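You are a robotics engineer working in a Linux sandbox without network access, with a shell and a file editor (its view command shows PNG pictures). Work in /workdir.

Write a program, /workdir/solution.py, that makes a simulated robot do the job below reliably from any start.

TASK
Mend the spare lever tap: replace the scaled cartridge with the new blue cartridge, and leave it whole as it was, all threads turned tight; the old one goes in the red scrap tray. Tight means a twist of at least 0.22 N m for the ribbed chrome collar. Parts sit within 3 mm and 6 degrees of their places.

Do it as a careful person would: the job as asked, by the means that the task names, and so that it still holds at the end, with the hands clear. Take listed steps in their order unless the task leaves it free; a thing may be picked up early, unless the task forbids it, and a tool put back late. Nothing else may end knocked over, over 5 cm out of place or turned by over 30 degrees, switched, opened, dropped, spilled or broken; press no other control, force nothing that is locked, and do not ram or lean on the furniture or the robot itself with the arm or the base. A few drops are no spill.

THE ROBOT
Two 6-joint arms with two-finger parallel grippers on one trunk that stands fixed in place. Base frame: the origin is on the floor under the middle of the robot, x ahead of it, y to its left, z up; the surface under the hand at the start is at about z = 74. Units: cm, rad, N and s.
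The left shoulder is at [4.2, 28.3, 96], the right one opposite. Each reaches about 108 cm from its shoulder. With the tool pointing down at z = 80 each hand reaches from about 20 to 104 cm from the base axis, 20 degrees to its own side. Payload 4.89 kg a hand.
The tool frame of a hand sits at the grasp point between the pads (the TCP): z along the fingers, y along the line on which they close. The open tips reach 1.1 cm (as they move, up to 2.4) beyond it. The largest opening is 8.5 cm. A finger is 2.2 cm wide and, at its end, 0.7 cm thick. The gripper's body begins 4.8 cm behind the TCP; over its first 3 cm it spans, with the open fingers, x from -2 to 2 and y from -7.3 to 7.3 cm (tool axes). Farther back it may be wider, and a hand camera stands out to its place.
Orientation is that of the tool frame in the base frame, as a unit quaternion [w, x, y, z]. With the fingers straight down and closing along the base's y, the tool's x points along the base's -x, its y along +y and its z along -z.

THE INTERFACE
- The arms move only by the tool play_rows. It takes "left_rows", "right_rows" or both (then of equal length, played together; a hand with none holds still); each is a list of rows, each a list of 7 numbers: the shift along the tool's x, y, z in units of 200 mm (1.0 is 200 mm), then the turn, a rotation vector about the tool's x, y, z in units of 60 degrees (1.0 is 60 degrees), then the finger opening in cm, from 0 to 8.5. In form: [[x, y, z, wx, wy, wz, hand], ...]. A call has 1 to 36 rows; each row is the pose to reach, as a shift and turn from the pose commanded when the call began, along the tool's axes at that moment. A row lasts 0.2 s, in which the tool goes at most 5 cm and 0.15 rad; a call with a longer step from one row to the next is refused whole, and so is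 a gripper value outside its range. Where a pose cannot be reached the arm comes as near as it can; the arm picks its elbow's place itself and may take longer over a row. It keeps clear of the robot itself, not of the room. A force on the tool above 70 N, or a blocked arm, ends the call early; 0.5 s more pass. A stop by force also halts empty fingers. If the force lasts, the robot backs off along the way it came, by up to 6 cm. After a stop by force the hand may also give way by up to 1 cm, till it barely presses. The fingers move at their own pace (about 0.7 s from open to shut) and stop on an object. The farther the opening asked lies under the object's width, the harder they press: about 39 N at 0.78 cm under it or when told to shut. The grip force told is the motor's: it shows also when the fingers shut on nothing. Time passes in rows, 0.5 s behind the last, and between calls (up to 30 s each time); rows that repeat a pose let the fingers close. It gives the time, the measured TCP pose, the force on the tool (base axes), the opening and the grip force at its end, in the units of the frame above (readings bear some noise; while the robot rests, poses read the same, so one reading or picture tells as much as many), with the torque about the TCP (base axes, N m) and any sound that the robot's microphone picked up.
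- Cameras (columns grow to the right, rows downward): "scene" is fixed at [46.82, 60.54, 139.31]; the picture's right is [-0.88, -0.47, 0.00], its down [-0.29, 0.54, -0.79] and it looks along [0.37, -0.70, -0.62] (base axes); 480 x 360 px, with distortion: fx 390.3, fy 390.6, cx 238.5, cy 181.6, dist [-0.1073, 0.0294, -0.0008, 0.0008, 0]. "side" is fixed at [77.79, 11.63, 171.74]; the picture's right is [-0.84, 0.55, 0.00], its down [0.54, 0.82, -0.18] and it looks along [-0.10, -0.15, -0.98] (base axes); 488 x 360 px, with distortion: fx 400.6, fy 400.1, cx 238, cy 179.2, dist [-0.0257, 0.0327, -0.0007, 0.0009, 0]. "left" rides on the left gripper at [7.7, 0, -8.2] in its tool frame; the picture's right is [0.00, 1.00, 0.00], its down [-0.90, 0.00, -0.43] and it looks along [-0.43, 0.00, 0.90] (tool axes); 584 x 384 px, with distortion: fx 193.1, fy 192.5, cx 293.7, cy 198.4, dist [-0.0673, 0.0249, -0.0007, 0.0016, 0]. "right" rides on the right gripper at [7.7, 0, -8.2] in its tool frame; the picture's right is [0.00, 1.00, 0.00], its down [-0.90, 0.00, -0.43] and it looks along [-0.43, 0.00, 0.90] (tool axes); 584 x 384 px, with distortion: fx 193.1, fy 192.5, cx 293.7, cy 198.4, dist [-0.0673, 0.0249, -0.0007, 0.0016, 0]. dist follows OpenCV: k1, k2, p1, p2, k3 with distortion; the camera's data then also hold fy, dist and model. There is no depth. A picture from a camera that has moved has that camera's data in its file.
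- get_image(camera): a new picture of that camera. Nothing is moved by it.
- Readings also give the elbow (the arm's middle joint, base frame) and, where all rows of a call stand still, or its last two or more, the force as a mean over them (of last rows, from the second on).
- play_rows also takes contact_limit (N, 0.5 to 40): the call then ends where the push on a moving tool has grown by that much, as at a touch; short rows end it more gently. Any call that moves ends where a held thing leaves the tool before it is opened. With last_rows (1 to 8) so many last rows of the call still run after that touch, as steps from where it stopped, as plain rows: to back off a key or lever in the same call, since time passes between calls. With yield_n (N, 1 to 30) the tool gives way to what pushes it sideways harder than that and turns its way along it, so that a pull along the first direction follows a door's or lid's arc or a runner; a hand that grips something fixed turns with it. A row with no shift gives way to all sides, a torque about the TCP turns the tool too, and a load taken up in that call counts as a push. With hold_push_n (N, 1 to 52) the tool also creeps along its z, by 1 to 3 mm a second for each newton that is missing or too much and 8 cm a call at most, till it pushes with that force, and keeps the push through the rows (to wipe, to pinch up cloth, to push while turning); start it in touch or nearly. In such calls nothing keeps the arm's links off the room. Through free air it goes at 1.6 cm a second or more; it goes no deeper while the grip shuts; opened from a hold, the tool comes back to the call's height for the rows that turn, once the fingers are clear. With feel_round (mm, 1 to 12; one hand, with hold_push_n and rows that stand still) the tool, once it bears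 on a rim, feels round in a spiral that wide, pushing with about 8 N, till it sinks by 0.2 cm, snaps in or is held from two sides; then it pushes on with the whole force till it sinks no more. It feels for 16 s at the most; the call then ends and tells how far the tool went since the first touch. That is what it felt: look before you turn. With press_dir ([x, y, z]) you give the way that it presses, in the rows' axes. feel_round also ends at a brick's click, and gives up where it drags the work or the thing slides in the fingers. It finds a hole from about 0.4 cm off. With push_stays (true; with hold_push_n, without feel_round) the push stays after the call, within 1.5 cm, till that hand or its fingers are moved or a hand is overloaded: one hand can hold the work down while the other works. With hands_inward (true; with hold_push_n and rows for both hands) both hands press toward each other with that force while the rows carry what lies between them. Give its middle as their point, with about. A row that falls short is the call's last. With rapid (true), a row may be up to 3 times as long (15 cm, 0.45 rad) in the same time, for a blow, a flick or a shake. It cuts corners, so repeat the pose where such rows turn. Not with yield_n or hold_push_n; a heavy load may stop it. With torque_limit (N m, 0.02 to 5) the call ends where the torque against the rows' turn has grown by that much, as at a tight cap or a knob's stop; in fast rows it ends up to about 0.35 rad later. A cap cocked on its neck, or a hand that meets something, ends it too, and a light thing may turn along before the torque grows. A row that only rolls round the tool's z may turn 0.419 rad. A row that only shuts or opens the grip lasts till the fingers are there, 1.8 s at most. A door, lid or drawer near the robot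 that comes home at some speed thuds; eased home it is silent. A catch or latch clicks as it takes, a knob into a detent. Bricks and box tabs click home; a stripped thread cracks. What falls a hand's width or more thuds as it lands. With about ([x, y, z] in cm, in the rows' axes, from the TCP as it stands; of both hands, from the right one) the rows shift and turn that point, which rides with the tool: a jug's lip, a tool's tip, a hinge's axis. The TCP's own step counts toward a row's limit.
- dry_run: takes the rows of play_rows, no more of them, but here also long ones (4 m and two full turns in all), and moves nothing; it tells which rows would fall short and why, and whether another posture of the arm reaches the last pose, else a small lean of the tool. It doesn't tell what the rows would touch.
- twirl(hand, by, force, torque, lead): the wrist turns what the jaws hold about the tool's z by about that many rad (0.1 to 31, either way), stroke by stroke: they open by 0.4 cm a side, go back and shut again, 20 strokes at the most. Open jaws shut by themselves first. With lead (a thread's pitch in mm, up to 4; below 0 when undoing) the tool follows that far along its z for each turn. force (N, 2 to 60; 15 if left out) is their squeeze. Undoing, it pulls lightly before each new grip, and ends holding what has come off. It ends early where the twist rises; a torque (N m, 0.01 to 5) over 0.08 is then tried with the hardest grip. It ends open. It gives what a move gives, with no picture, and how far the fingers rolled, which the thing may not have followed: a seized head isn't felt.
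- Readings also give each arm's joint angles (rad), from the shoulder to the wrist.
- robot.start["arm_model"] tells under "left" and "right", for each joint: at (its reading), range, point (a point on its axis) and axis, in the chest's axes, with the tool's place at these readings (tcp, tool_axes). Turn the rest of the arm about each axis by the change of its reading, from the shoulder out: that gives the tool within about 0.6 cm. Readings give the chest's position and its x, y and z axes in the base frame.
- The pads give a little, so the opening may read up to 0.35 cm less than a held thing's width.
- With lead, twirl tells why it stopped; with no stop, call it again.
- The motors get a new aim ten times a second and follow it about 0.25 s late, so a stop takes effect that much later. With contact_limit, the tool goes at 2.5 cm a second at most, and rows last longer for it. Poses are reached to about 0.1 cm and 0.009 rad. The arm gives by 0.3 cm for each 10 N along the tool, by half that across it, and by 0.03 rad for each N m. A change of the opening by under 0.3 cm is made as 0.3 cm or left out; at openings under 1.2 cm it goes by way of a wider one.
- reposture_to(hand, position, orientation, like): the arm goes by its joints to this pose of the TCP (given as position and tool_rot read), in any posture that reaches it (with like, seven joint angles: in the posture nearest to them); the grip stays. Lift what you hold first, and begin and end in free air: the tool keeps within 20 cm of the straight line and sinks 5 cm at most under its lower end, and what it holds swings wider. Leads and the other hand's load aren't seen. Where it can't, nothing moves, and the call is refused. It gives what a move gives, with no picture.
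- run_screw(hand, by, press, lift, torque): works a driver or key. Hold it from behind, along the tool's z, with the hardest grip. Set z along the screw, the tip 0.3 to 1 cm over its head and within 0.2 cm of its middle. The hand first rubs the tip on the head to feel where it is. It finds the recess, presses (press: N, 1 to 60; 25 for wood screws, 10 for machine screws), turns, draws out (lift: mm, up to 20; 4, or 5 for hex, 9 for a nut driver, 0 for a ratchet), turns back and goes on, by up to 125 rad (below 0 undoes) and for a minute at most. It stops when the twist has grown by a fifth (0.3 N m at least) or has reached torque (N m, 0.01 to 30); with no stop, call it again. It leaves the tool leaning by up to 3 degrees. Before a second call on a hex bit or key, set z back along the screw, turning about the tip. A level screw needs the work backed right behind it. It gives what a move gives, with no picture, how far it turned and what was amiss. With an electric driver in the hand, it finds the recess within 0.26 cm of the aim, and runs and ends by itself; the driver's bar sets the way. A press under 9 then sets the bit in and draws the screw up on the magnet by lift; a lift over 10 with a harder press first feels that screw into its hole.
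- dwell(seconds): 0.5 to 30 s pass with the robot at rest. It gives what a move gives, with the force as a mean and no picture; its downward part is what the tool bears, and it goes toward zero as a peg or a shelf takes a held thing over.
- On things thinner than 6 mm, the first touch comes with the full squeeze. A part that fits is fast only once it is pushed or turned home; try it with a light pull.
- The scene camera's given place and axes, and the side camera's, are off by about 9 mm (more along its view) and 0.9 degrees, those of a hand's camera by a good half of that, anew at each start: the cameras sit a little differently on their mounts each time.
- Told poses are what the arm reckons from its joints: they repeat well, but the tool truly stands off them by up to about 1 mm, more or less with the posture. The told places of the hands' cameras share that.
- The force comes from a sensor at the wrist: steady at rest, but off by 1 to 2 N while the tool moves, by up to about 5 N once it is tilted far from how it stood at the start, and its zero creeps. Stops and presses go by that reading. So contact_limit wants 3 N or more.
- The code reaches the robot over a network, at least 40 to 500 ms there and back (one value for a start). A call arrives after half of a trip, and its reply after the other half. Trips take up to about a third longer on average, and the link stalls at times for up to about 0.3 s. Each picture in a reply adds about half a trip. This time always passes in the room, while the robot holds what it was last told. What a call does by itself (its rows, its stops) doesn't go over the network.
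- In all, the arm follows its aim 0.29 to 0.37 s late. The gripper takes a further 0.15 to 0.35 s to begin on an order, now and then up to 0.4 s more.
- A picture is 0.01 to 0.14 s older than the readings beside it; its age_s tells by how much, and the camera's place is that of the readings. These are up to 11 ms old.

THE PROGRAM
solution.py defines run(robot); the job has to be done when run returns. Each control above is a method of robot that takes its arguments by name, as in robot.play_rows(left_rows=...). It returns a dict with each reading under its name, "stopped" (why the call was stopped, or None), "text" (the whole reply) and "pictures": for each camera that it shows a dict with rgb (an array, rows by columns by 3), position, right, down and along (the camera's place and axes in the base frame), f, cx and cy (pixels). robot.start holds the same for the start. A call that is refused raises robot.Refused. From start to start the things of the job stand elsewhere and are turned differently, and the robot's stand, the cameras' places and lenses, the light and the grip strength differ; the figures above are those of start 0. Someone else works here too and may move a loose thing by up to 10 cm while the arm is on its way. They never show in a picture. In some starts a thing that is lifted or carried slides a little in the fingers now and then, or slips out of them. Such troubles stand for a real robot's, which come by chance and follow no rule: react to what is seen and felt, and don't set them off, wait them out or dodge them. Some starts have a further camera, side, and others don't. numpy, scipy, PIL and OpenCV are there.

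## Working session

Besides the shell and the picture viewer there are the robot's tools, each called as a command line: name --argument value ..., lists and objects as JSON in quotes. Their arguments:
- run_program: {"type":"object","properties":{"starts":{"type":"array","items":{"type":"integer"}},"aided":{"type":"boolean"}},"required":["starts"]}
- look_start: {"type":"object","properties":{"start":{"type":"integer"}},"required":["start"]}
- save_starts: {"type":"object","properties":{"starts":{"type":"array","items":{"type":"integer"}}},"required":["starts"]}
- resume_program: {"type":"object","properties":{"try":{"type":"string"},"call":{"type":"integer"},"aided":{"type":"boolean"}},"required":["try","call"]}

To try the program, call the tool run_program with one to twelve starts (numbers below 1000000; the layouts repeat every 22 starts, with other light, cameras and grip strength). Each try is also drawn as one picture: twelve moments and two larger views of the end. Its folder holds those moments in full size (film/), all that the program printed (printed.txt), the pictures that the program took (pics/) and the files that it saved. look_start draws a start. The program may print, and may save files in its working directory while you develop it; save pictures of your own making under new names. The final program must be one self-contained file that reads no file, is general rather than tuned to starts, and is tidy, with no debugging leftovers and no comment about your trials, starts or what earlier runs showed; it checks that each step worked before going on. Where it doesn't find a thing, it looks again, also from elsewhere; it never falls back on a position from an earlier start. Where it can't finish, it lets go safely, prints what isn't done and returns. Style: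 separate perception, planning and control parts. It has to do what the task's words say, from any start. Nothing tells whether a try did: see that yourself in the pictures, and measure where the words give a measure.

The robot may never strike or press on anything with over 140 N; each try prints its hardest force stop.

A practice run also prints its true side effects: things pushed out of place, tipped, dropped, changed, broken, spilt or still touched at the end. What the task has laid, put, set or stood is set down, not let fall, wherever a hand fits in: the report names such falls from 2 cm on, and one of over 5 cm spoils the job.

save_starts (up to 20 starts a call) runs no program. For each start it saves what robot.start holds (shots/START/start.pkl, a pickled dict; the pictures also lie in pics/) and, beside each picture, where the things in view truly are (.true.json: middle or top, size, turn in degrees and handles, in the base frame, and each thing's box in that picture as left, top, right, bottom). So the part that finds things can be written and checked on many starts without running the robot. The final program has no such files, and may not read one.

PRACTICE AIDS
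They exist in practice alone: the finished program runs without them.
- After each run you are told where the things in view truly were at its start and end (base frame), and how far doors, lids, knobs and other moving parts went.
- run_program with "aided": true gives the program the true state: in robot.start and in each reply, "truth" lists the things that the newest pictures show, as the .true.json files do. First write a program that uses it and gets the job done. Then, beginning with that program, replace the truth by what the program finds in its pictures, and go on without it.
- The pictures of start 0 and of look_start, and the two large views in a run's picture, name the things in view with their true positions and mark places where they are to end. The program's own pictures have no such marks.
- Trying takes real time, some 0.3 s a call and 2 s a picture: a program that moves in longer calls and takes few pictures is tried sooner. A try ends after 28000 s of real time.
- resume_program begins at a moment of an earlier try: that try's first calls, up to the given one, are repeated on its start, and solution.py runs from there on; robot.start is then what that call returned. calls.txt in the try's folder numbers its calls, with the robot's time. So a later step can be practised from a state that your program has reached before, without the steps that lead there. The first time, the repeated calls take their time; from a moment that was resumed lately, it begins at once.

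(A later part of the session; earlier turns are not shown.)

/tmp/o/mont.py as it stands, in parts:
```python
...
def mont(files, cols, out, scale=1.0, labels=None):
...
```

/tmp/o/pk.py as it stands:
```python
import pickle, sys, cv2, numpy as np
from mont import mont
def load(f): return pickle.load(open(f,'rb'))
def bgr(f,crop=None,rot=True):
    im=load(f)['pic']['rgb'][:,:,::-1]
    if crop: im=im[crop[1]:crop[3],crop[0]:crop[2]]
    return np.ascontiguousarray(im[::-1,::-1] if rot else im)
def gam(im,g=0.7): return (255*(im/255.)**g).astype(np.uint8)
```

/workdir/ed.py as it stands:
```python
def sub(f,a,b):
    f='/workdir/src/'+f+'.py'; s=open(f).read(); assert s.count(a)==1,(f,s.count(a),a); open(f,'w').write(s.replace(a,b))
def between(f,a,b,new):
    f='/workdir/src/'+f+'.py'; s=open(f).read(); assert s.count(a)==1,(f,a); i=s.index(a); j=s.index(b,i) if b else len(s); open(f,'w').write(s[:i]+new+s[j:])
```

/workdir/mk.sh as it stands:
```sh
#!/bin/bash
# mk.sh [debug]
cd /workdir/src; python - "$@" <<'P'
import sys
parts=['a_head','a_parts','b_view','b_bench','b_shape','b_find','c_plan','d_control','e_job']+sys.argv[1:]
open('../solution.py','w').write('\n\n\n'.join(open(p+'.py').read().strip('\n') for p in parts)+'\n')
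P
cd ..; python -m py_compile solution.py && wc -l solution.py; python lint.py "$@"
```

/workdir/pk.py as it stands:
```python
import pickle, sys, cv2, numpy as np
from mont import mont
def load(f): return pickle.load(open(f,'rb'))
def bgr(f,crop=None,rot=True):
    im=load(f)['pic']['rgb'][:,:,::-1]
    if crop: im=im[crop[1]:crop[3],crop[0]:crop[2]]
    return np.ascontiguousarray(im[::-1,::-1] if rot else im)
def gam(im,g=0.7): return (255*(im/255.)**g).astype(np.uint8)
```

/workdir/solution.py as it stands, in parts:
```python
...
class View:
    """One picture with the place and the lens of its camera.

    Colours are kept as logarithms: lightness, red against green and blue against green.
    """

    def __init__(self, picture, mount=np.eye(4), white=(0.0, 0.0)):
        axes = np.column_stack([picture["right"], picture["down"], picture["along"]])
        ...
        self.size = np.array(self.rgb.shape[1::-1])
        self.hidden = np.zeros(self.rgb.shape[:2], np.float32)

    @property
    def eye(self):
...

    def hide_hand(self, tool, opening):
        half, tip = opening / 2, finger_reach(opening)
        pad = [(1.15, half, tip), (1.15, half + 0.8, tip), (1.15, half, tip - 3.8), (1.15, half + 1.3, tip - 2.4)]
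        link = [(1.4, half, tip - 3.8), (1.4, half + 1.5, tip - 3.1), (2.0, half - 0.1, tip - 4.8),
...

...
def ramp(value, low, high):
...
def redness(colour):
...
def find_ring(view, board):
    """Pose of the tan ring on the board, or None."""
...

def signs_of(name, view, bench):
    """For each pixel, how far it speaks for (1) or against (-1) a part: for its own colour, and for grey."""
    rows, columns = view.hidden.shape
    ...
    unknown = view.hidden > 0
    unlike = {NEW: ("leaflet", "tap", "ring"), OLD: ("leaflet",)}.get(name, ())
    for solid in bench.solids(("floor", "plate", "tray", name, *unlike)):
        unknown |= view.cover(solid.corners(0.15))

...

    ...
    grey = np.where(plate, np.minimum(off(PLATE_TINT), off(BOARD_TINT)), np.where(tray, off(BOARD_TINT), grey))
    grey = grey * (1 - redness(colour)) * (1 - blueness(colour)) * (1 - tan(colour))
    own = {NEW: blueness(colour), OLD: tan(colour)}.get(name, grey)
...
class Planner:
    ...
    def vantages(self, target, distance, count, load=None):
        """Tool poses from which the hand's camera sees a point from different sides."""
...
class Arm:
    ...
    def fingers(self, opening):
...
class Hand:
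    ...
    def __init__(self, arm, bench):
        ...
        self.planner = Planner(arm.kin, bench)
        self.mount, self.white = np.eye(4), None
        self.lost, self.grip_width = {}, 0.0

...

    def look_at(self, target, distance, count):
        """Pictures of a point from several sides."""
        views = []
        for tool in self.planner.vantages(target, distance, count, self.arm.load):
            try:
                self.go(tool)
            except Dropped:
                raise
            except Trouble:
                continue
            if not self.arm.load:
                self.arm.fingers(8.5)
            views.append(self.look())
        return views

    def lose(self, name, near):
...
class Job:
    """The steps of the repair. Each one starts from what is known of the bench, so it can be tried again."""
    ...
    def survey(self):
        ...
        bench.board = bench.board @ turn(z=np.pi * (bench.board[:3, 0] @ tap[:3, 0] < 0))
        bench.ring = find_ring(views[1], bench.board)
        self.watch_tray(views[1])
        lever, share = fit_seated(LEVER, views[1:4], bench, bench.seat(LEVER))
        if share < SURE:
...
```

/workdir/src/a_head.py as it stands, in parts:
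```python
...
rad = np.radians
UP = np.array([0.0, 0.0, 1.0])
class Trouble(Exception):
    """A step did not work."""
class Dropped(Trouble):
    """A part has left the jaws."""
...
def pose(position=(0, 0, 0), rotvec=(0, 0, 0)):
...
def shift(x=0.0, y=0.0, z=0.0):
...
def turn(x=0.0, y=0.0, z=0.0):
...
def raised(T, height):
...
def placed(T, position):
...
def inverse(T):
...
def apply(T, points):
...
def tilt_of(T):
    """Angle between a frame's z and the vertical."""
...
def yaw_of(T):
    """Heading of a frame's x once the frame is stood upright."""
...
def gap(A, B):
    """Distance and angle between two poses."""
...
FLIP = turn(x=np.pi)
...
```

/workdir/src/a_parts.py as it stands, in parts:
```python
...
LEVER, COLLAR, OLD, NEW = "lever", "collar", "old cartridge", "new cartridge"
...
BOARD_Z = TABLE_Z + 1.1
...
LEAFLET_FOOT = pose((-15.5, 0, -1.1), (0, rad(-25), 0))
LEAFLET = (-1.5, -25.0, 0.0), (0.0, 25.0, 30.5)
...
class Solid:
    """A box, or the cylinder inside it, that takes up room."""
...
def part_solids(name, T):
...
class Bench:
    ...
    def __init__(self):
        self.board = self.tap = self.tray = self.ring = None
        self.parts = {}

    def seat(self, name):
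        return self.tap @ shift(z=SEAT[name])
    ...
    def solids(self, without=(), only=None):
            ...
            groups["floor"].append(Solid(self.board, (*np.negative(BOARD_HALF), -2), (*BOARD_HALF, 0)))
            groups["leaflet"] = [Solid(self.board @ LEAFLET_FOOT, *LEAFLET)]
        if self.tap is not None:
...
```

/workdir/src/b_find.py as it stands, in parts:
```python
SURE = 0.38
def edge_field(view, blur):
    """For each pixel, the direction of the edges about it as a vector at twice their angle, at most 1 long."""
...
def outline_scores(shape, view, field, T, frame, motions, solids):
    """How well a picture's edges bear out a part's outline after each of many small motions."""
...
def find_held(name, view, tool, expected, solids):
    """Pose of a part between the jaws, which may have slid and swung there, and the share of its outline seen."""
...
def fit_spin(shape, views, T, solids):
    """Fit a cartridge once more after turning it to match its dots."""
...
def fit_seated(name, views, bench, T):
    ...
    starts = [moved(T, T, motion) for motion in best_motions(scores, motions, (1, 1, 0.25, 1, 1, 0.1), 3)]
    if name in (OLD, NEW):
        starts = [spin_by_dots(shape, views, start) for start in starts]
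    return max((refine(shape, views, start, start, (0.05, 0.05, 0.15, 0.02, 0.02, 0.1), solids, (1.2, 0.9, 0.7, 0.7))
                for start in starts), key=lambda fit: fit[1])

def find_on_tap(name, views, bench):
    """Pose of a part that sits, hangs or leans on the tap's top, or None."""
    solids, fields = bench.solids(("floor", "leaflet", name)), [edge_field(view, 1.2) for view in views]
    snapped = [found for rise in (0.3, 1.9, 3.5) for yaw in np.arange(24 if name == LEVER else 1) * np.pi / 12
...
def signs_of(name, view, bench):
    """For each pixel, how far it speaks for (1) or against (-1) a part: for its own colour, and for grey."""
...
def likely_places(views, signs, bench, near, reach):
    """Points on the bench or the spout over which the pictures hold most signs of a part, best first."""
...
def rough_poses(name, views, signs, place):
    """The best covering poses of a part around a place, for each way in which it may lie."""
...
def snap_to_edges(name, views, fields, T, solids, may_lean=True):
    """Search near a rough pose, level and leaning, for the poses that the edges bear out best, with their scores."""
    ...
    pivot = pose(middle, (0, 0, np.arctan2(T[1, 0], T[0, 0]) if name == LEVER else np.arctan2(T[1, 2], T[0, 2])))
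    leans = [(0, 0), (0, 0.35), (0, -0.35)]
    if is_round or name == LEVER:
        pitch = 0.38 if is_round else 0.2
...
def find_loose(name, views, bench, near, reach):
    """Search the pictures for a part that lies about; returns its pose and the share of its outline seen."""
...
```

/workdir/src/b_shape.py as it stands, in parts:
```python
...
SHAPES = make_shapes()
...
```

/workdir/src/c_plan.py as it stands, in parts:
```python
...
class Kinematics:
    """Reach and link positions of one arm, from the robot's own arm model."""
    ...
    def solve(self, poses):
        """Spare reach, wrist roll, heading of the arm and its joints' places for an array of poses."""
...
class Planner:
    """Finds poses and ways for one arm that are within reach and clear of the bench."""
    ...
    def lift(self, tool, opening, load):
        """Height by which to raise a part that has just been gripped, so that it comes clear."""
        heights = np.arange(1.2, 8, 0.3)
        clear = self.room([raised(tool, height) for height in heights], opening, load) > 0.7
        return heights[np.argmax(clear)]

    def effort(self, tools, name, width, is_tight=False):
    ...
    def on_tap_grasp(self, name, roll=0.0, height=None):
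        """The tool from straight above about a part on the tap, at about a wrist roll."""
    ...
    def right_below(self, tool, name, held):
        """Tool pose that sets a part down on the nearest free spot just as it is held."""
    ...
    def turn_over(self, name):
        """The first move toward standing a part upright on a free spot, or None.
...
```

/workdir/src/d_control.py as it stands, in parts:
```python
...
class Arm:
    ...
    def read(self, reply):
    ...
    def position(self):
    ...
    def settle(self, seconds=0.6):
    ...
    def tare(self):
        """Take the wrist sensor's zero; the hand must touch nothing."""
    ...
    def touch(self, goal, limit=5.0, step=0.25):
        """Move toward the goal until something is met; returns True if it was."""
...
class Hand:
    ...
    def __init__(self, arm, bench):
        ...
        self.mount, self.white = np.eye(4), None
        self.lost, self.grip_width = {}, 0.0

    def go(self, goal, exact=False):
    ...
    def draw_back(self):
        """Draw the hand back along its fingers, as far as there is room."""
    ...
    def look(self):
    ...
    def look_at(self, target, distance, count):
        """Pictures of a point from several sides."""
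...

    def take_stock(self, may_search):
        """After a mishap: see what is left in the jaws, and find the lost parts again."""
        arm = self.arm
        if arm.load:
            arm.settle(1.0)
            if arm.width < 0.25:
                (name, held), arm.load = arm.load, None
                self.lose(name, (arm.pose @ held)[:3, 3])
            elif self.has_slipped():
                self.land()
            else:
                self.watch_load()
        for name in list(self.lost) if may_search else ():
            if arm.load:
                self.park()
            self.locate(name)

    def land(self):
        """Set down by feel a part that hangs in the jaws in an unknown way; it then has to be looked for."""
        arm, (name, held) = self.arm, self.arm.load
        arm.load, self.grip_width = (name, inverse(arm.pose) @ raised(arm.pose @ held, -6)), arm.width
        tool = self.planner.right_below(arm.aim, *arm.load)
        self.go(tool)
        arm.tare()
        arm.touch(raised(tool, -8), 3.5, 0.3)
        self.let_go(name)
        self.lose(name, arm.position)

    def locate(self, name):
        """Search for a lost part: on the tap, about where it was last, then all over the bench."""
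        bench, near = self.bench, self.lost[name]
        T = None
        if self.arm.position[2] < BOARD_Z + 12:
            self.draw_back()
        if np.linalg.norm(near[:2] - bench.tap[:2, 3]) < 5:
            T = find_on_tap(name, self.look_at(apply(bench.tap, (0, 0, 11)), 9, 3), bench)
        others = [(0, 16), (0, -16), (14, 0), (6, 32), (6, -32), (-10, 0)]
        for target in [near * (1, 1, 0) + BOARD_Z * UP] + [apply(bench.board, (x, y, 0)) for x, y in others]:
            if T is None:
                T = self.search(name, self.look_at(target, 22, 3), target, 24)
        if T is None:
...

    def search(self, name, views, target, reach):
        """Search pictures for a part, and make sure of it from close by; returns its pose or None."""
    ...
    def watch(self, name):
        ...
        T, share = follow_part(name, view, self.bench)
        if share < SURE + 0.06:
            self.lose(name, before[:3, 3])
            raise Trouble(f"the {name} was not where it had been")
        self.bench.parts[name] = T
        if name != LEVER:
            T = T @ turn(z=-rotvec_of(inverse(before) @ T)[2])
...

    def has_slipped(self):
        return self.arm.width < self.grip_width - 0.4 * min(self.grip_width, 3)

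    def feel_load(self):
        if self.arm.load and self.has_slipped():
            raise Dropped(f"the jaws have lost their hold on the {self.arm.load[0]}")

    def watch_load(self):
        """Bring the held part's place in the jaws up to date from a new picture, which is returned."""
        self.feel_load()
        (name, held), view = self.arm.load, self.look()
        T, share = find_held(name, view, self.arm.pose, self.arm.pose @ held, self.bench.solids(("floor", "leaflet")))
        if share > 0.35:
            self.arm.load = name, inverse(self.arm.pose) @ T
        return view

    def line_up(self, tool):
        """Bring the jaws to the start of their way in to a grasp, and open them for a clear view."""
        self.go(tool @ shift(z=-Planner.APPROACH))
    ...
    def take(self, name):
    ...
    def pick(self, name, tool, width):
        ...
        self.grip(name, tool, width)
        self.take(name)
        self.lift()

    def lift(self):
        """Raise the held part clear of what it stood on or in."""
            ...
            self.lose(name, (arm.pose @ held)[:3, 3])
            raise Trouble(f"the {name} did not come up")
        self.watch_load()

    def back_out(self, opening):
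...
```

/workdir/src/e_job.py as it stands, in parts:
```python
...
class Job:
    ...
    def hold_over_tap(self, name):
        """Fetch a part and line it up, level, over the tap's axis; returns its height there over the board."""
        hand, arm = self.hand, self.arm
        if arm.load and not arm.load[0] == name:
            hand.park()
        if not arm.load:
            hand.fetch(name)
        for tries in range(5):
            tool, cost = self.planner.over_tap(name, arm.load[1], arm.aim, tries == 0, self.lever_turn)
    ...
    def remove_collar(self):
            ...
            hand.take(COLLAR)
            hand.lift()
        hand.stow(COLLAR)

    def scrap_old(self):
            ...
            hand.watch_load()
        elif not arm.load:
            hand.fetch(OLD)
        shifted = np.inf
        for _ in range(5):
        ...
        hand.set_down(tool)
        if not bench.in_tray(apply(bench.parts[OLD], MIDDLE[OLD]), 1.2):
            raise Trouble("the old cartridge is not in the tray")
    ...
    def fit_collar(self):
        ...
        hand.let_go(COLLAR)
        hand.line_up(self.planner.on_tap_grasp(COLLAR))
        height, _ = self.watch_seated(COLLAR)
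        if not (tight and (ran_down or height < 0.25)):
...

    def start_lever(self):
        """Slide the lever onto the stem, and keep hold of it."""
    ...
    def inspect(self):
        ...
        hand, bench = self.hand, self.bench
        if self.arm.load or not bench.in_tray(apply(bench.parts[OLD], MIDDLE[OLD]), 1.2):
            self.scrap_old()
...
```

```bash
cd /workdir && export OMP_NUM_THREADS=1 && cp -r src old/src_025 && python - <<'P'
from ed import *
between('d_control','    def take_stock(self, may_search):','    def search(self, name, views, target, reach):','''    def take_stock(self, may_search):
        """After a mishap: put down what is left in the jaws, and find the lost parts again."""
        arm = self.arm
        if arm.load:
            arm.settle(1.0)
            if arm.width > 0.25:
                self.land()
            else:
                (name, held), arm.load = arm.load, None
                self.lose(name, (arm.pose @ held)[:3, 3])
        for name in list(self.lost) if may_search else ():
            self.locate(name)

    def land(self):
        """Set down by feel a part that may hang in the jaws in any way; it then has to be looked for."""
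        arm, (name, held) = self.arm, self.arm.load
        arm.load = name, inverse(arm.pose) @ placed(arm.pose @ held, arm.position - 8 * UP)
        self.grip_width = arm.width
        self.lift()
        tool = self.planner.right_below(arm.aim, *arm.load)
        self.go(tool)
        arm.tare()
        arm.touch(raised(tool, -10), 3.5, 0.3)
        self.let_go(name)
        self.lose(name, arm.position)

    def locate(self, name):
        """Search for a lost part: on the tap, about where it was last, then all over the bench."""
        bench, near = self.bench, self.lost[name]
        on_tap, share = None, 0.0
        if self.arm.position[2] < BOARD_Z + 12:
            self.draw_back()
        if np.linalg.norm(near[:2] - bench.tap[:2, 3]) < 5:
            on_tap, share = find_on_tap(name, self.look_at(apply(bench.tap, (0, 0, 11)), 9, 3), bench)
        T = on_tap if share > SURE + 0.14 else None
        others = [(0, 16), (0, -16), (14, 0), (6, 32), (6, -32), (-10, 0)]
        for target in [near * (1, 1, 0) + BOARD_Z * UP] + [apply(bench.board, (x, y, 0)) for x, y in others]:
            if T is None:
                T = self.search(name, self.look_at(target, 22, 3), target, 24)
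        if T is None and share < SURE - 0.04:
            raise Trouble(f"the {name} is nowhere to be seen")
        bench.put(name, on_tap if T is None else T)
        del self.lost[name]

''')
sub('d_control','''        if share < SURE + 0.06:
            self.lose(name, before[:3, 3])
            raise Trouble(f"the {name} was not where it had been")
        self.bench.parts[name] = T
''','''        if share < SURE + 0.06 - 0.05 * min(self.misses, 2):
            self.misses += 1
            self.lose(name, before[:3, 3])
            raise Trouble(f"the {name} was not where it had been")
        self.bench.parts[name], self.misses = T, 0
''')
sub('d_control','self.lost, self.grip_width = {}, 0.0','self.lost, self.misses, self.grip_width = {}, 0, 0.0')
between('d_control','    def has_slipped(self):','    def line_up(self, tool):','''    def feel_load(self):
        if self.arm.load and self.arm.width < self.grip_width - 0.25:
            raise Dropped(f"the jaws have lost their hold on the {self.arm.load[0]}")

    def watch_load(self):
        """Bring the held part's place in the jaws up to date from a new picture, which is returned."""
        self.feel_load()
        (name, held), view = self.arm.load, self.look()
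        T, share = find_held(name, view, self.arm.pose, self.arm.pose @ held, self.bench.solids(("floor", "leaflet")))
        if share < SURE - 0.04:
            raise Dropped(f"the {name} does not sit in the jaws as it should")
        self.arm.load = name, inverse(self.arm.pose) @ T
        return view

''')
sub('d_control','''        self.take(name)
        self.lift()
''','''        self.take(name)
        self.lift()
        self.watch_load()
''')
sub('d_control','''            raise Trouble(f"the {name} did not come up")
        self.watch_load()
''','''            raise Trouble(f"the {name} did not come up")
''')
sub('e_job','''            hand.lift()
''','''            hand.lift()
            hand.watch_load()
''')
sub('c_plan','''        clear = self.room([raised(tool, height) for height in heights], opening, load) > 0.7
        return heights[np.argmax(clear)]
''','''        tools = [raised(tool, height) for height in heights]
        room = np.minimum(self.room(tools, opening, load), 0.7)
        return heights[np.argmax(np.where(self.kin.solve(tools)["spare"] > 0.1, room, -np.inf))]
''')
sub('e_job','''        if arm.load and not arm.load[0] == name:
            hand.park()
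        if not arm.load:
            hand.fetch(name)
''','''        hand.fetch(name)
''')
sub('e_job','''        elif not arm.load:
            hand.fetch(OLD)''','''        else:
            hand.fetch(OLD)''')
sub('e_job','if self.arm.load or not bench.in_tray','if not bench.in_tray')
sub('e_job','''"""Fetch a part and line it up, level, over the tap's axis; returns its height there over the board."""''','''"""Fetch a part and line it up, level, over the tap's axis."""''')
between('e_job','''        hand.line_up(self.planner.on_tap_grasp(COLLAR))
        height, _ = self.watch_seated(COLLAR)''','    def start_lever(self):','''        if not (tight and ran_down):
            hand.line_up(self.planner.on_tap_grasp(COLLAR))
            height, _ = self.watch_seated(COLLAR)
            if not tight or height > 0.25:
                self.remove_collar()
                raise Trouble("the collar did not run down tight")

''')
# perception
sub('b_find','''    """Pose of a part that sits, hangs or leans on the tap's top, or None."""
''','''    """Likeliest pose of a part that sits, hangs or leans on the tap's top, and the share of its outline seen."""
    if not views:
        return None, 0.0
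''')
sub('b_find','''    if name in (OLD, NEW):
        T, share = fit_spin(SHAPES[name], views, T, solids)
    return T if share > 0.52 else None
''','''    return fit_spin(SHAPES[name], views, T, solids) if name in (OLD, NEW) else (T, share)
''')
sub('b_find','''    leans = [(0, 0), (0, 0.35), (0, -0.35)]
''','''    leans = [(0, pitch) for pitch in (0, 0.35, -0.35, 0.7, -0.7)]
''')
# leaflet
sub('a_parts','''        self.parts = {}

''','''        self.parts, self.leaflet = {}, LEAFLET_FOOT

    def put(self, name, T):
        """Note where a part has been found. If the leaflet was thought to be there, it stands farther back."""
        self.parts[name] = T
        corners = np.vstack([solid.corners() for solid in part_solids(name, T)])
        x, y, _ = apply(inverse(self.board @ self.leaflet), corners).T
        if np.abs(y).min() < 18 and -4.5 < x.min() < 0:
            self.leaflet = self.leaflet @ shift(x.min())

''')
sub('a_parts','Solid(self.board @ LEAFLET_FOOT, *LEAFLET)','Solid(self.board @ self.leaflet, *LEAFLET)')
P
./mk.sh; cat > t18.py <<'P'
from t9 import *
for ks,near in (((68,69,70,65,66),(95,-11.8,75.4)),((65,66,67),(78.5,-25,75.1))):
    W=[mkv(f'runs/025_start45/{k:03d}.pkl') for k in ks]; V=[w[0] for w in W]; b=benchof(W[0][1]); b.parts.pop(COLLAR,None)
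    t=time.time(); T,s=find_loose(COLLAR,V,b,np.array(near),6 if len(ks)>3 else 24); print(apply(T,CEN[COLLAR]),np.degrees(tilt_of(T)),s,time.time()-t)
    if len(ks)>3: U=T
b.put(COLLAR,U); print(b.leaflet[:3,3]); st=pickle.load(open('shots/1/start.pkl','rb')); p=Planner(Kinematics(st,'right'),b)
m=p.turn_over(COLLAR); print(m and (m[0][:3,3],np.degrees(tilt_of(m[0]@FLIP)),m[1],m[2][:3,3],np.degrees(tilt_of(m[3]))))
P
python t18.py
```

```text
2423 solution.py
[ 93.976 -11.736  76.46 ] 89.86456014063285 0.2387458702537225 4.600232124328613
[ 94.665 -12.211  76.7  ] 154.6036485299803 0.3513638560565438 4.241468906402588
[-16.734   0.     -1.676]
(array([ 93.16 , -11.444,  77.596]), np.float64(22.36456014063285), 4.94, array([ 85.05 , -30.485,  78.319]), np.float64(0.0))
```

```bash
cd /workdir && export OMP_NUM_THREADS=1 && cat > t19.py <<'P'
from t9 import *
name=COLLAR
ks,near=(68,69,70,65,66),np.array((95,-11.8,75.4))
W=[mkv(f'runs/025_start45/{k:03d}.pkl') for k in ks]; V=[w[0] for w in W]; b=benchof(W[0][1]); b.parts.pop(COLLAR,None)
signs=[signs_of(name,v,b) for v in V]; fields=[edge_field(v,1.2) for v in V]; solids=b.solids(('floor','leaflet',name))
pl=likely_places(V,signs,b,near,6); print(pl)
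def s(T): return '%s t%.0f hd%.0f'%(apply(T,CEN[name]).round(1),np.degrees(tilt_of(T)),np.degrees(np.arctan2(T[1,2],T[0,2])))
for p in pl[:2]:
  for c,T in rough_poses(name,V,signs,p):
    sn=snap_to_edges(name,V,fields,T,solids); print('%.2f'%c,s(T),'->',['%.2f %s'%(a,s(U)) for a,U in sorted(sn,key=lambda x:-x[0])[:2]])
T=pose((95.95,-11.72,76.65))@turn(y=rad(128))@shift(z=-1.4)
print(np.mean([outline_scores(SHAPES[name],v,f,T,T,np.zeros((1,6)),solids) for v,f in zip(V,fields)]))
mont([np.dstack([(sg[0]*127+127).astype(np.uint8)]*3) for sg in signs[:4]],2,'v/a.png',1)
P
python t19.py
```

```text
[array([ 91.4, -13.6,  75.1])]
0.15 [ 93.3 -13.5  76.5] t0 hd0 -> ['0.32 [ 94.2 -12.3  77. ] t22 hd150', '0.30 [ 94.5 -12.3  76.5] t0 hd0']
0.14 [ 92.5 -13.6  77.6] t90 hd-13 -> ['0.29 [ 94.  -12.7  78.1] t130 hd-2', '0.23 [ 93.7 -12.7  78.1] t110 hd-2']
0.10 [ 92.7 -12.7  77.6] t90 hd156 -> ['0.31 [ 94.2 -12.1  77.5] t50 hd167', '0.26 [ 94.  -12.   77.6] t70 hd167']
0.11 [ 93.5 -13.2  77.6] t90 hd66 -> ['0.22 [ 94.  -12.1  77.5] t50 hd78', '0.20 [ 94.5 -12.3  77.6] t130 hd55']
0.09 [ 93.1 -13.2  77.6] t90 hd-96 -> ['0.25 [ 94.4 -12.4  77.6] t90 hd-84', '0.20 [ 94.4 -12.2  78. ] t50 hd-96']
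0.15 [ 93.6 -13.8  76.5] t180 hd-67 -> ['0.29 [ 94.2 -12.2  77. ] t158 hd23', '0.24 [ 94.3 -12.5  76.5] t158 hd-37']
0.6305230315152106
```

View /workdir/v/a.png

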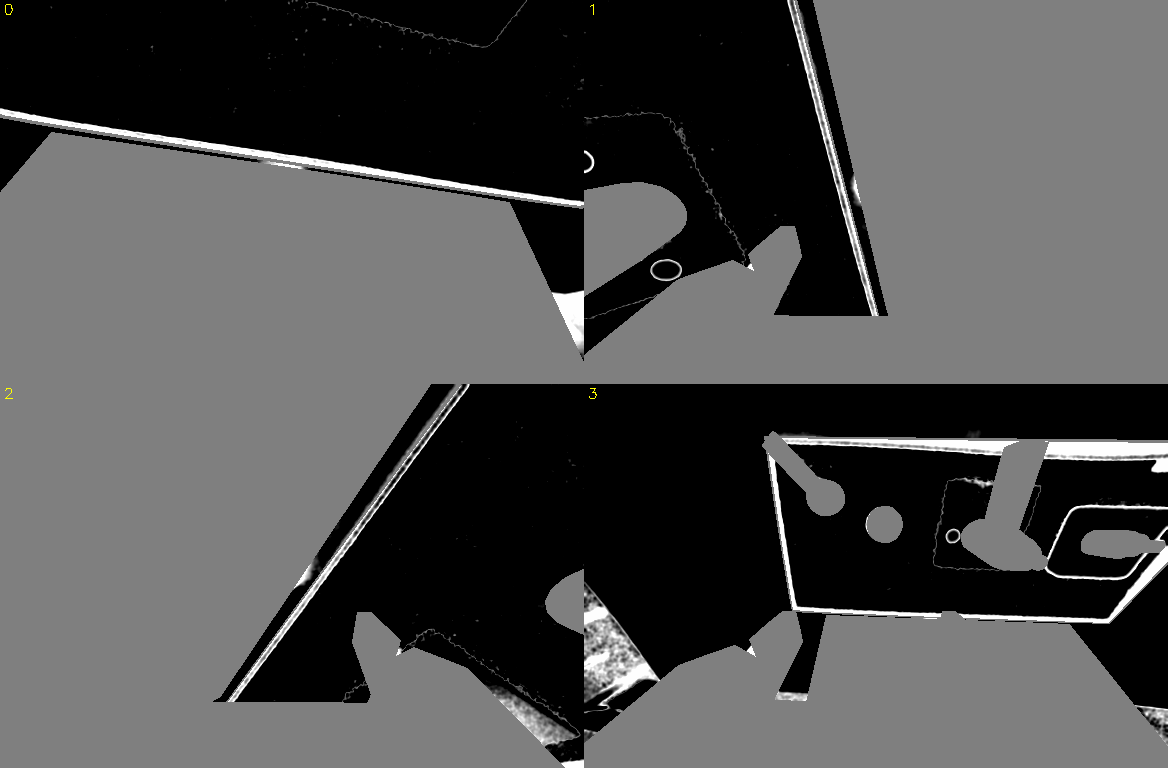

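```bash
cd /workdir && export OMP_NUM_THREADS=1 && cat > t20.py <<'P'
from t9 import *
seen={}
for r in sorted(glob.glob('runs/02[0-5]_start*')):
    fs=sorted(glob.glob(r+'/[0-9]*.pkl')); s=int(r.split('start')[1])
    if len(fs)<9: continue
    d=load(fs[-1]); l=d['truth'].get('lever tap leaflet'); b=load(fs[8])['bench']
    if l and b['board'] is not None: seen[s%22]=(apply(inverse(b['board']),l['centre']).round(1),round(l['yaw']-90-np.degrees(yaw_of(b['board'])))%360,l['size'],b['board'][:2,3].round(1))
for k in sorted(seen): print(k,*seen[k])
P
python t20.py
```

```text
0 [-25.6   0.6  12.2] 0 [42.0, 19.3, 26.5] [78.6  0.9]
1 [-28.1  -8.3  12.2] 359 [42.0, 19.3, 26.5] [78.5 -9.1]
2 [-27.6  -1.7  12.2] 359 [42.0, 19.3, 26.5] [83.6  6.1]
3 [-27.    6.6  12.2] 6 [42.0, 19.3, 26.5] [88.6  5.9]
4 [-28.3  -2.9  12.2] 1 [42.0, 19.3, 26.5] [88.5 -4. ]
5 [-25.7  -5.4  12.2] 0 [42.0, 19.3, 26.5] [78.5  1. ]
6 [-27.1  -2.6  12.2] 1 [42.0, 19.3, 26.5] [88.5 -4.1]
7 [-26.   -4.5  12.2] 3 [42.0, 19.3, 26.5] [88.4 -8.8]
8 [-26.4  -2.5  12.2] 358 [42.0, 19.3, 26.5] [83.5 -8.9]
9 [-26.1  -5.4  12.2] 2 [42.0, 19.3, 26.5] [88.5 -4.1]
10 [-26.    0.4  12.2] 358 [42.0, 19.3, 26.5] [78.4  0.8]
11 [-27.9   3.   12.2] 2 [42.0, 19.3, 26.5] [83.5 -3.9]
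12 [-27.1  -4.5  12.2] 356 [42.0, 19.3, 26.5] [83.5 -9. ]
13 [-26.6  -3.1  12.2] 359 [42.0, 19.3, 26.5] [88.5 -4. ]
14 [-28.8  -5.2  12.2] 1 [42.0, 19.3, 26.5] [83.6 -9.1]
15 [-29.    2.2  12.2] 1 [42.0, 19.3, 26.5] [88.5 -9.1]
16 [-27.9   3.1  12.2] 2 [42.0, 19.3, 26.5] [71.7  4.1]
17 [-27.3  -1.3  12.2] 1 [42.0, 19.3, 26.5] [ 78.5 -14.1]
18 [-27.8   3.8  12.2] 2 [42.0, 19.3, 26.5] [78.4 -8.8]
19 [-26.4   2.5  12.2] 2 [42.0, 19.3, 26.5] [78.4  6.1]
20 [-25.   -7.   12.2] 0 [42.0, 19.3, 26.5] [83.5 -8.9]
21 [-25.2  -2.2  12.2] 0 [42.0, 19.3, 26.5] [78.5  0.9]
```

```bash
cd /workdir && export OMP_NUM_THREADS=1 && cat > t21.py <<'P'
from t9 import *
ims=[]
for r,a,c in (('025_start45',29,59),('025_start37',15,48)):
    (u,d),(v,e)=mkv(f'runs/{r}/{a:03d}.pkl'),mkv(f'runs/{r}/{c:03d}.pkl'); print(gap(d['pose'],e['pose']))
    df=cv2.GaussianBlur(v.colour[...,0]-u.colour[...,0],(0,0),1.0); print(np.median(df),np.percentile(np.abs(df-np.median(df)),[50,90,99,99.9]))
    ims+=[gam(bgr(f'runs/{r}/{a:03d}.pkl')),np.dstack([np.clip(np.abs(df-np.median(df))*800,0,255).astype(np.uint8)]*3)]
ims+=[gam(bgr(f'runs/025_start45/{k:03d}.pkl')) for k in (1,2,4,7)]
mont(ims,2,'v/a.png',0.9)
P
python t21.py
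```

```text
(0.03316624790355096, 0.004890246873036622)
0.032531478 [0.014 0.048 0.119 0.186]
(0.11445523142257905, 0.006146073849675843)
0.030439194 [0.012 0.057 0.24  0.652]
```

View /workdir/v/a.png

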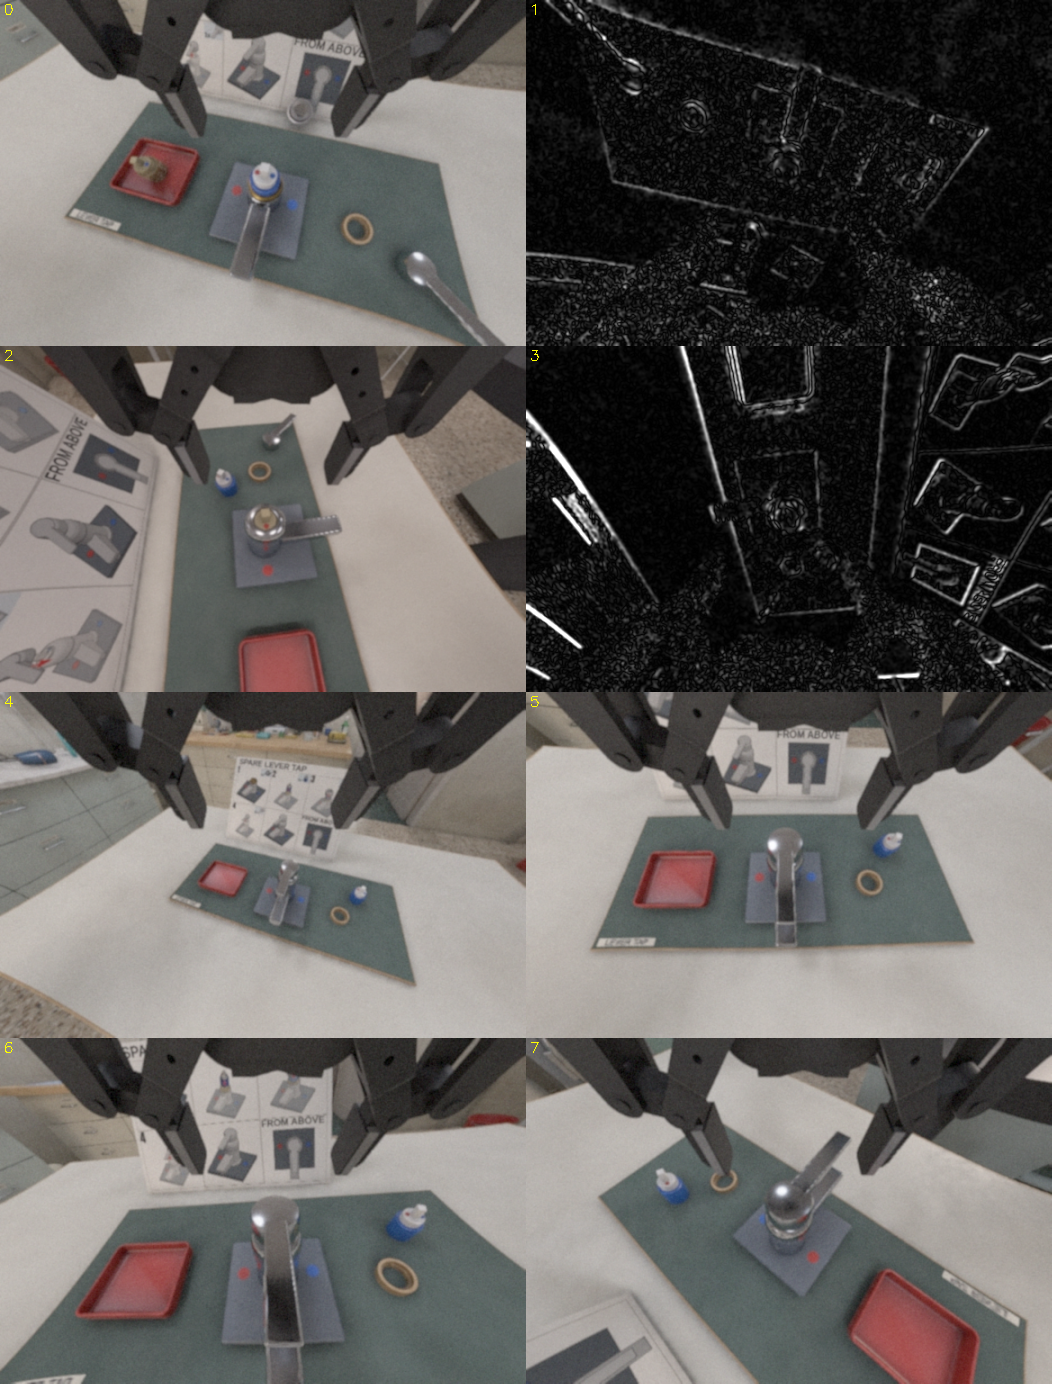

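```bash
cd /workdir && export OMP_NUM_THREADS=1 && python - <<'P'
from ed import *
sub('b_view','''    Colours are kept as logarithms: lightness, red against green and blue against green.
    """
''','''    Colours are kept as logarithms: lightness, red against green and blue against green.
    `before` may hold an earlier view from the same place.
    """
''')
sub('b_view','''        self.hidden = np.zeros(self.rgb.shape[:2], np.float32)
''','''        self.hidden = np.zeros(self.rgb.shape[:2], np.float32)
        self.before = None
''')
sub('b_find','''def signs_of(name, view, bench):
''','''def change_in(view):
    """For each pixel, how clearly it differs from the earlier view."""
    now, then = (cv2.GaussianBlur(v.colour[..., 0], (0, 0), 0.8) for v in (view, view.before))
    now = now - np.median(now - then)
    excess = np.maximum(now - ndimage.maximum_filter(then, 3), ndimage.minimum_filter(then, 3) - now)
    return ramp(ndimage.grey_closing(excess, 5), 0.03, 0.14)


def signs_of(name, view, bench):
''')
sub('b_find','''OLD: ("leaflet",)}.get(name, ())
''','''OLD: ("leaflet",)}.get(name, ("leaflet",) if view.before else ())
''')
sub('b_find','''    grey = grey * (1 - redness(colour))''','''    if view.before:
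        grey = np.where(table, 1, grey) * change_in(view)
    grey = grey * (1 - redness(colour))''')
sub('d_control','''        self.mount, self.white = np.eye(4), None
''','''        self.mount, self.white, self.album = np.eye(4), None, []
''')
sub('d_control','''    def look_at(self, target, distance, count):
        """Pictures of a point from several sides."""
        views = []
        for tool in self.planner.vantages(target, distance, count, self.arm.load):
            try:
                self.go(tool)
            except Dropped:
                raise
            except Trouble:
                continue
            if not self.arm.load:
                self.arm.fingers(8.5)
            views.append(self.look())
        return views
''','''    def look_from(self, tools, earlier=itertools.repeat(None)):
        """Pictures from those of the tool poses that can be reached."""
        views = []
        for tool, before in zip(tools, earlier):
            try:
                self.go(tool, exact=before is not None)
            except Dropped:
                raise
            except Trouble:
                continue
            if not self.arm.load:
                self.arm.fingers(8.5)
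            views.append(self.look())
            views[-1].before = before
        return views

    def look_at(self, target, distance, count):
        """Pictures of a point from several sides."""
        return self.look_from(self.planner.vantages(target, distance, count, self.arm.load))

    def look_again(self):
        """Pictures from where the first ones of the bench were taken, to be compared with these."""
        return self.look_from([view.tool for view in self.album], self.album)
''')
sub('b_view','''    def hide_hand(self, tool, opening):
''','''    def hide_hand(self, tool, opening):
        self.tool = tool
''')
sub('b_view','''        self.before = None
''','''        self.tool = self.before = None
''')
sub('d_control','''        others = [(0, 16), (0, -16), (14, 0), (6, 32), (6, -32), (-10, 0)]
        for target in [near * (1, 1, 0) + BOARD_Z * UP] + [apply(bench.board, (x, y, 0)) for x, y in others]:
            if T is None:
                T = self.search(name, self.look_at(target, 22, 3), target, 24)
''','''        others = [(0, 16), (0, -16), (14, 0), (6, 32), (6, -32), (-10, 0)]
        for target in [(*near[:2], BOARD_Z), None] + [apply(bench.board, (x, y, 0)) for x, y in others]:
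            if T is None and target is None:
                T = self.search(name, self.look_again(), bench.board[:3, 3], 45)
            elif T is None:
                T = self.search(name, self.look_at(np.array(target), 22, 3), target, 24)
''')
sub('e_job','''        bench.ring = find_ring(views[1], bench.board)
''','''        bench.ring = find_ring(views[1], bench.board)
        hand.album = [views[1], views[0], *views[4:6]]
''')
P
cat > mkres.py <<'P'
# mkres.py RUN_DIR PKL 'python statements' : harness that restores the job's state in a resumed try
import sys,pickle,base64,zlib,glob,numpy as np
from pk import load
r=sys.argv[1]; d=load(f'runs/{r}/{int(sys.argv[2]):03d}.pkl')
st=pickle.load(open('shots/%d/start.pkl'%(int(r.split('start')[1])%22),'rb'))
alb=[load(f'runs/{r}/{k:03d}.pkl') for k in (2,1,5,6)]
import cv2
def pack(a):
    p={k:(np.array(v).tolist() if k!='rgb' else cv2.imencode('.jpg',np.asarray(v),[1,93])[1].tobytes()) for k,v in a['pic'].items() if k in('rgb','right','down','along','position','f','fy','cx','cy','dist')}
    return p,a['pose'].tolist()
tl=lambda v: None if v is None else {k:tl(x) for k,x in v.items()} if isinstance(v,dict) else np.array(v).tolist()
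S=dict(bench=tl(d['bench']),mount=tl(d['mount']),white=tl(d['white']),side=d['side'],album=[pack(a) for a in alb],model=st['arm_model'])
blob=base64.b64encode(pickle.dumps(S,protocol=4)).decode()
open('src/exres.py','w').write('''import base64
INJECT=0
S=pickle.loads(base64.b64decode(%r))
def resume(self):
    hand=self.hand=[h for h in self.hands if h.arm.side==S['side']][0]; arm=self.arm=hand.arm; self.planner=hand.planner; bench=self.bench
    for k,v in S['bench'].items(): setattr(bench,k,{n:np.array(T) for n,T in v.items()} if isinstance(v,dict) else None if v is None else np.array(v))
    hand.mount,hand.white,self.lever_turn=np.array(S['mount']),np.array(S['white']),0.0
    for p,T in S['album']:
        v=View({**p,'rgb':cv2.imdecode(np.frombuffer(p['rgb'],np.uint8),1)},hand.mount,hand.white); v.hide_hand(np.array(T),8.5); hand.album.append(v)
    %s
Job.run=resume
'''%(blob,sys.argv[3]))
P
python mkres.py 025_start45 29 "hand.lose(COLLAR,bench.tap[:3,3]); print(self.attempt('find',lambda: hand.take_stock(True)) and self.attempt('collar',self.fit_collar) and self.attempt('lever',self.fit_lever) and self.attempt('insp',self.inspect)); self.attempt('w',self.withdraw)"; ./mk.sh debug exres; sed -n 158,166p runs/025_start45/calls.txt; ls -la solution.py; grep -n "pictures\|arm_model" src/*.py | grep -v exres | cut -c1-150
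```

```text
2547 solution.py
unused local look keep
unused local glide keep
unused local resume arm
unused local __getattr__ s
158 296.9 s play_rows
159 297.1 s get_image
160 301.3 s play_rows
161 303.3 s play_rows
162 305.0 s dwell
163 307.2 s play_rows
164 308.9 s dwell
165 310.3 s play_rows
166 312.5 s play_rows
-rw-r--r-- 1 agent agent 392577 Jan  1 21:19 solution.py
src/b_bench.py:181:    """Fit the camera's true place on the hand, the board and the tap to pictures from several sides.
src/b_find.py:179:    """Points on the bench or the spout over which the pictures hold most signs of a part, best first."""
src/b_find.py:270:    """Search the pictures for a part that lies about; returns its pose and the share of its outline seen."""
src/b_shape.py:226:    """Lay a part's outline on the edges in the pictures.
src/b_shape.py:229:    Returns the pose and the share of the outline that the pictures bear out.
src/c_plan.py:21:        model = start["arm_model"][side]
src/d_control.py:157:        return self.robot.get_image(camera=self.side)["pictures"][self.side]
src/d_control.py:269:        """Search pictures for a part, and make sure of it from close by; returns its pose or None."""
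src/debug.py:70:    D.rng=np.random.default_rng(int(np.sum(robot.start['pictures']['scene']['rgb'],dtype=np.int64))); D.carries=0; D.weak=D.rng.random
src/e_job.py:62:        pictures = self.robot.start["pictures"].values()
src/e_job.py:63:        guesses = [find_board(View(picture, white=table_tint(View(picture)))) for picture in pictures]
src/exdrop.py:15:        pic=dict(r['pictures'][cam or a.side])
src/proto.py:15:        pic=dict(r['pictures'][cam or a.side])
```

```bash
cd /workdir && export OMP_NUM_THREADS=1 && python - <<'P'
s=open('mkres.py').read()
s=s.replace("Job.run=resume\n","""Job.run=resume
_run=run
def run(robot):
    robot.start.setdefault('arm_model',S['model']); robot.start['pictures']={'scene':{'rgb':np.ones(3)}}
    _run(robot)
""").replace("model=st['arm_model']","model=__import__('json').loads(__import__('json').dumps(st['arm_model']))")
open('mkres.py','w').write(s)
P
python mkres.py 025_start45 29 "hand.lose(COLLAR,bench.tap[:3,3]); print(self.attempt('find',lambda: hand.take_stock(True)) and self.attempt('collar',self.fit_collar) and self.attempt('lever',self.fit_lever) and self.attempt('insp',self.inspect)); self.attempt('w',self.withdraw)"; ./mk.sh debug exres
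```

```text
2551 solution.py
unused local look keep
unused local glide keep
unused local resume arm
unused local __getattr__ s
```

resume_program --try "025_start45" --call 164 --aided true

```text
start 45: the program ran to its end; ended at 2887 s after 820 calls; force stops 0; side effects: none; picture: runs/026_start45/film.png
truly, at the start (base frame, cm): new blue cartridge middle [82.1, -28.2, 78.3], turned -110.0 degrees; ribbed chrome collar middle [76.5, -9.0, 84.1], turned -90.0 degrees; chrome tap lever middle [73.1, -9.0, 87.7], turned -90.0 degrees; scrap tray top [76.5, 10.0, 75.5], turned -90.0 degrees; red scrap tray middle [76.5, 10.0, 76.2], turned -90.0 degrees; spare lever tap middle [73.5, -9.0, 79.3], turned -90.0 degrees; lever tap work board middle [78.5, -9.0, 75.1], turned -90.0 degrees
truly, at the end (base frame, cm): new blue cartridge middle [76.5, -9.0, 84.5], turned -90.0 degrees; ribbed chrome collar middle [96.0, -11.7, 76.6], turned 94.0 degrees; chrome tap lever middle [69.7, -34.4, 76.6], turned -45.0 degrees; scaled cartridge middle [75.9, 10.0, 78.7], turned -80.0 degrees; scrap tray top [76.5, 10.0, 75.5], turned -90.0 degrees
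find: the collar is nowhere to be seen
collar: the collar was not where it had been
collar: the collar is nowhere to be seen
collar: the collar is nowhere to be seen
collar: the collar was not where it had been
collar: the collar was not where it had been
collar: the collar is nowhere to be seen
collar: the collar is nowhere to be seen
collar: the collar is nowhere to be seen
False
calls 820 time 2886.8 cpu 480
```

```bash
cd /workdir && cut -c1-170 runs/026_start45/log.txt | head -44; grep -A2 -B2 "follow_part" runs/026_start45/log.txt | cut -c1-170
```

```text
[0 0s] ===== find
[3 312s] look 1
[5 317s] look 2
[7 324s] look 3
[7 324s] find_on_tap collar -> ([76.16 -8.99 82.19] y179.1 t14.6, 0.321) ERR [-19.74   3.05   6.95] tilt 128 yaw 4.0 1.2s
[9 329s] look 4
[11 335s] look 5
[13 340s] look 6
[13 340s] find_loose collar -> ([90.6  11.11 76.67] y4.6 t55.1, 0.205) ERR [-4.25 22.83  0.87] tilt 128 yaw 4.0 3.9s
[18 352s] look 7
[20 356s] look 8
[22 361s] look 9
[24 365s] look 10
[24 365s] find_loose collar -> ([ 95.6  -11.72  74.  ] y-4.5 t0.1, 0.363) ERR [-0.4  -0.02 -1.2 ] tilt 128 yaw 4.0 3.0s
[26 373s] look 11
[28 377s] look 12
[30 384s] look 13
[30 384s] find_loose collar -> ([ 95.69 -11.92  73.97] y-8.9 t0.2, 0.303) ERR [-0.32 -0.22 -1.23] tilt 128 yaw 4.0 4.2s
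[32 394s] look 14
[34 397s] look 15
[36 403s] look 16
[36 403s] find_loose collar -> ([ 94.89 -11.83  76.84] y-153.9 t180.0, 0.323) ERR [-1.11 -0.13 -1.16] tilt 128 yaw 4.0 3.9s
[38 414s] look 17
[40 418s] look 18
[42 426s] look 19
[42 426s] find_loose collar -> (None, 0.000)  
[44 431s] look 20
[46 434s] look 21
[48 440s] look 22
[48 440s] find_loose collar -> ([ 65.9  -12.83  76.47] y132.7 t90.0, 0.234) ERR [-31.05  -0.1   -0.13] tilt 128 yaw 4.0 3.4s
[50 449s] look 23
[52 452s] look 24
[54 458s] look 25
[54 458s] find_loose collar -> ([66.14 15.4  77.47] y-168.5 t108.2, 0.382) ERR [-31.19  27.03   0.43] tilt 128 yaw 4.0 3.9s
[56 466s] look 26
[58 471s] look 27
[60 478s] look 28
[60 478s] find_loose collar -> ([66.85 15.55 77.54] y176.9 t90.2, 0.227) ERR [-30.55  27.33   0.93] tilt 128 yaw 4.0 4.2s
[62 490s] look 29
[64 492s] look 30
[66 499s] look 31
[66 499s] find_loose collar -> ([ 87.59 -38.49  75.09] y-23.5 t0.0, 0.119) ERR [ -8.41 -26.79  -0.11] tilt 128 yaw 4.0 2.0s
[68 509s] look 32
[70 514s] look 33
[172 845s] fitting_grasp collar -> [76.4  -8.92 84.53] y-44.6 t172.4  
[175 858s] look 81
[175 858s] follow_part collar -> ([76.58 -9.03 82.15] y-178.2 t7.5, 0.346) ERR [-19.28   2.55   6.94] tilt 128 yaw 4.0 
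[175 858s] !!!!! Trouble the collar was not where it had been ['fit_collar', 'start_collar', 'hold_over_tap', 'fetch', 'pick', 'watch'] [76.87 -9.3  88.95]
[178 863s] look 82
--
[435 1683s] fitting_grasp collar -> [76.39 -8.9  84.53] y-50.6 t171.5  
[438 1697s] look 202
[438 1697s] follow_part collar -> ([76.15 -8.61 82.16] y-176.4 t8.7, 0.316) ERR [-19.7    2.94   6.94] tilt 128 yaw 4.0 
[438 1697s] !!!!! Trouble the collar was not where it had been ['fit_collar', 'start_collar', 'hold_over_tap', 'fetch', 'pick', 'watch'] [76.83 -9.39 89.  ]
[441 1702s] look 203
--
[530 1989s] fitting_grasp collar -> [76.43 -8.9  84.41] y-62.7 t169.7  
[533 2002s] look 246
[533 2002s] follow_part collar -> ([76.6  -8.34 82.05] y-179.1 t10.2, 0.308) ERR [-19.29   3.14   6.83] tilt 128 yaw 4.0 
[533 2002s] !!!!! Trouble the collar was not where it had been ['fit_collar', 'start_collar', 'hold_over_tap', 'fetch', 'pick', 'watch'] [76.76 -9.57 88.92]
[536 2007s] look 247
```

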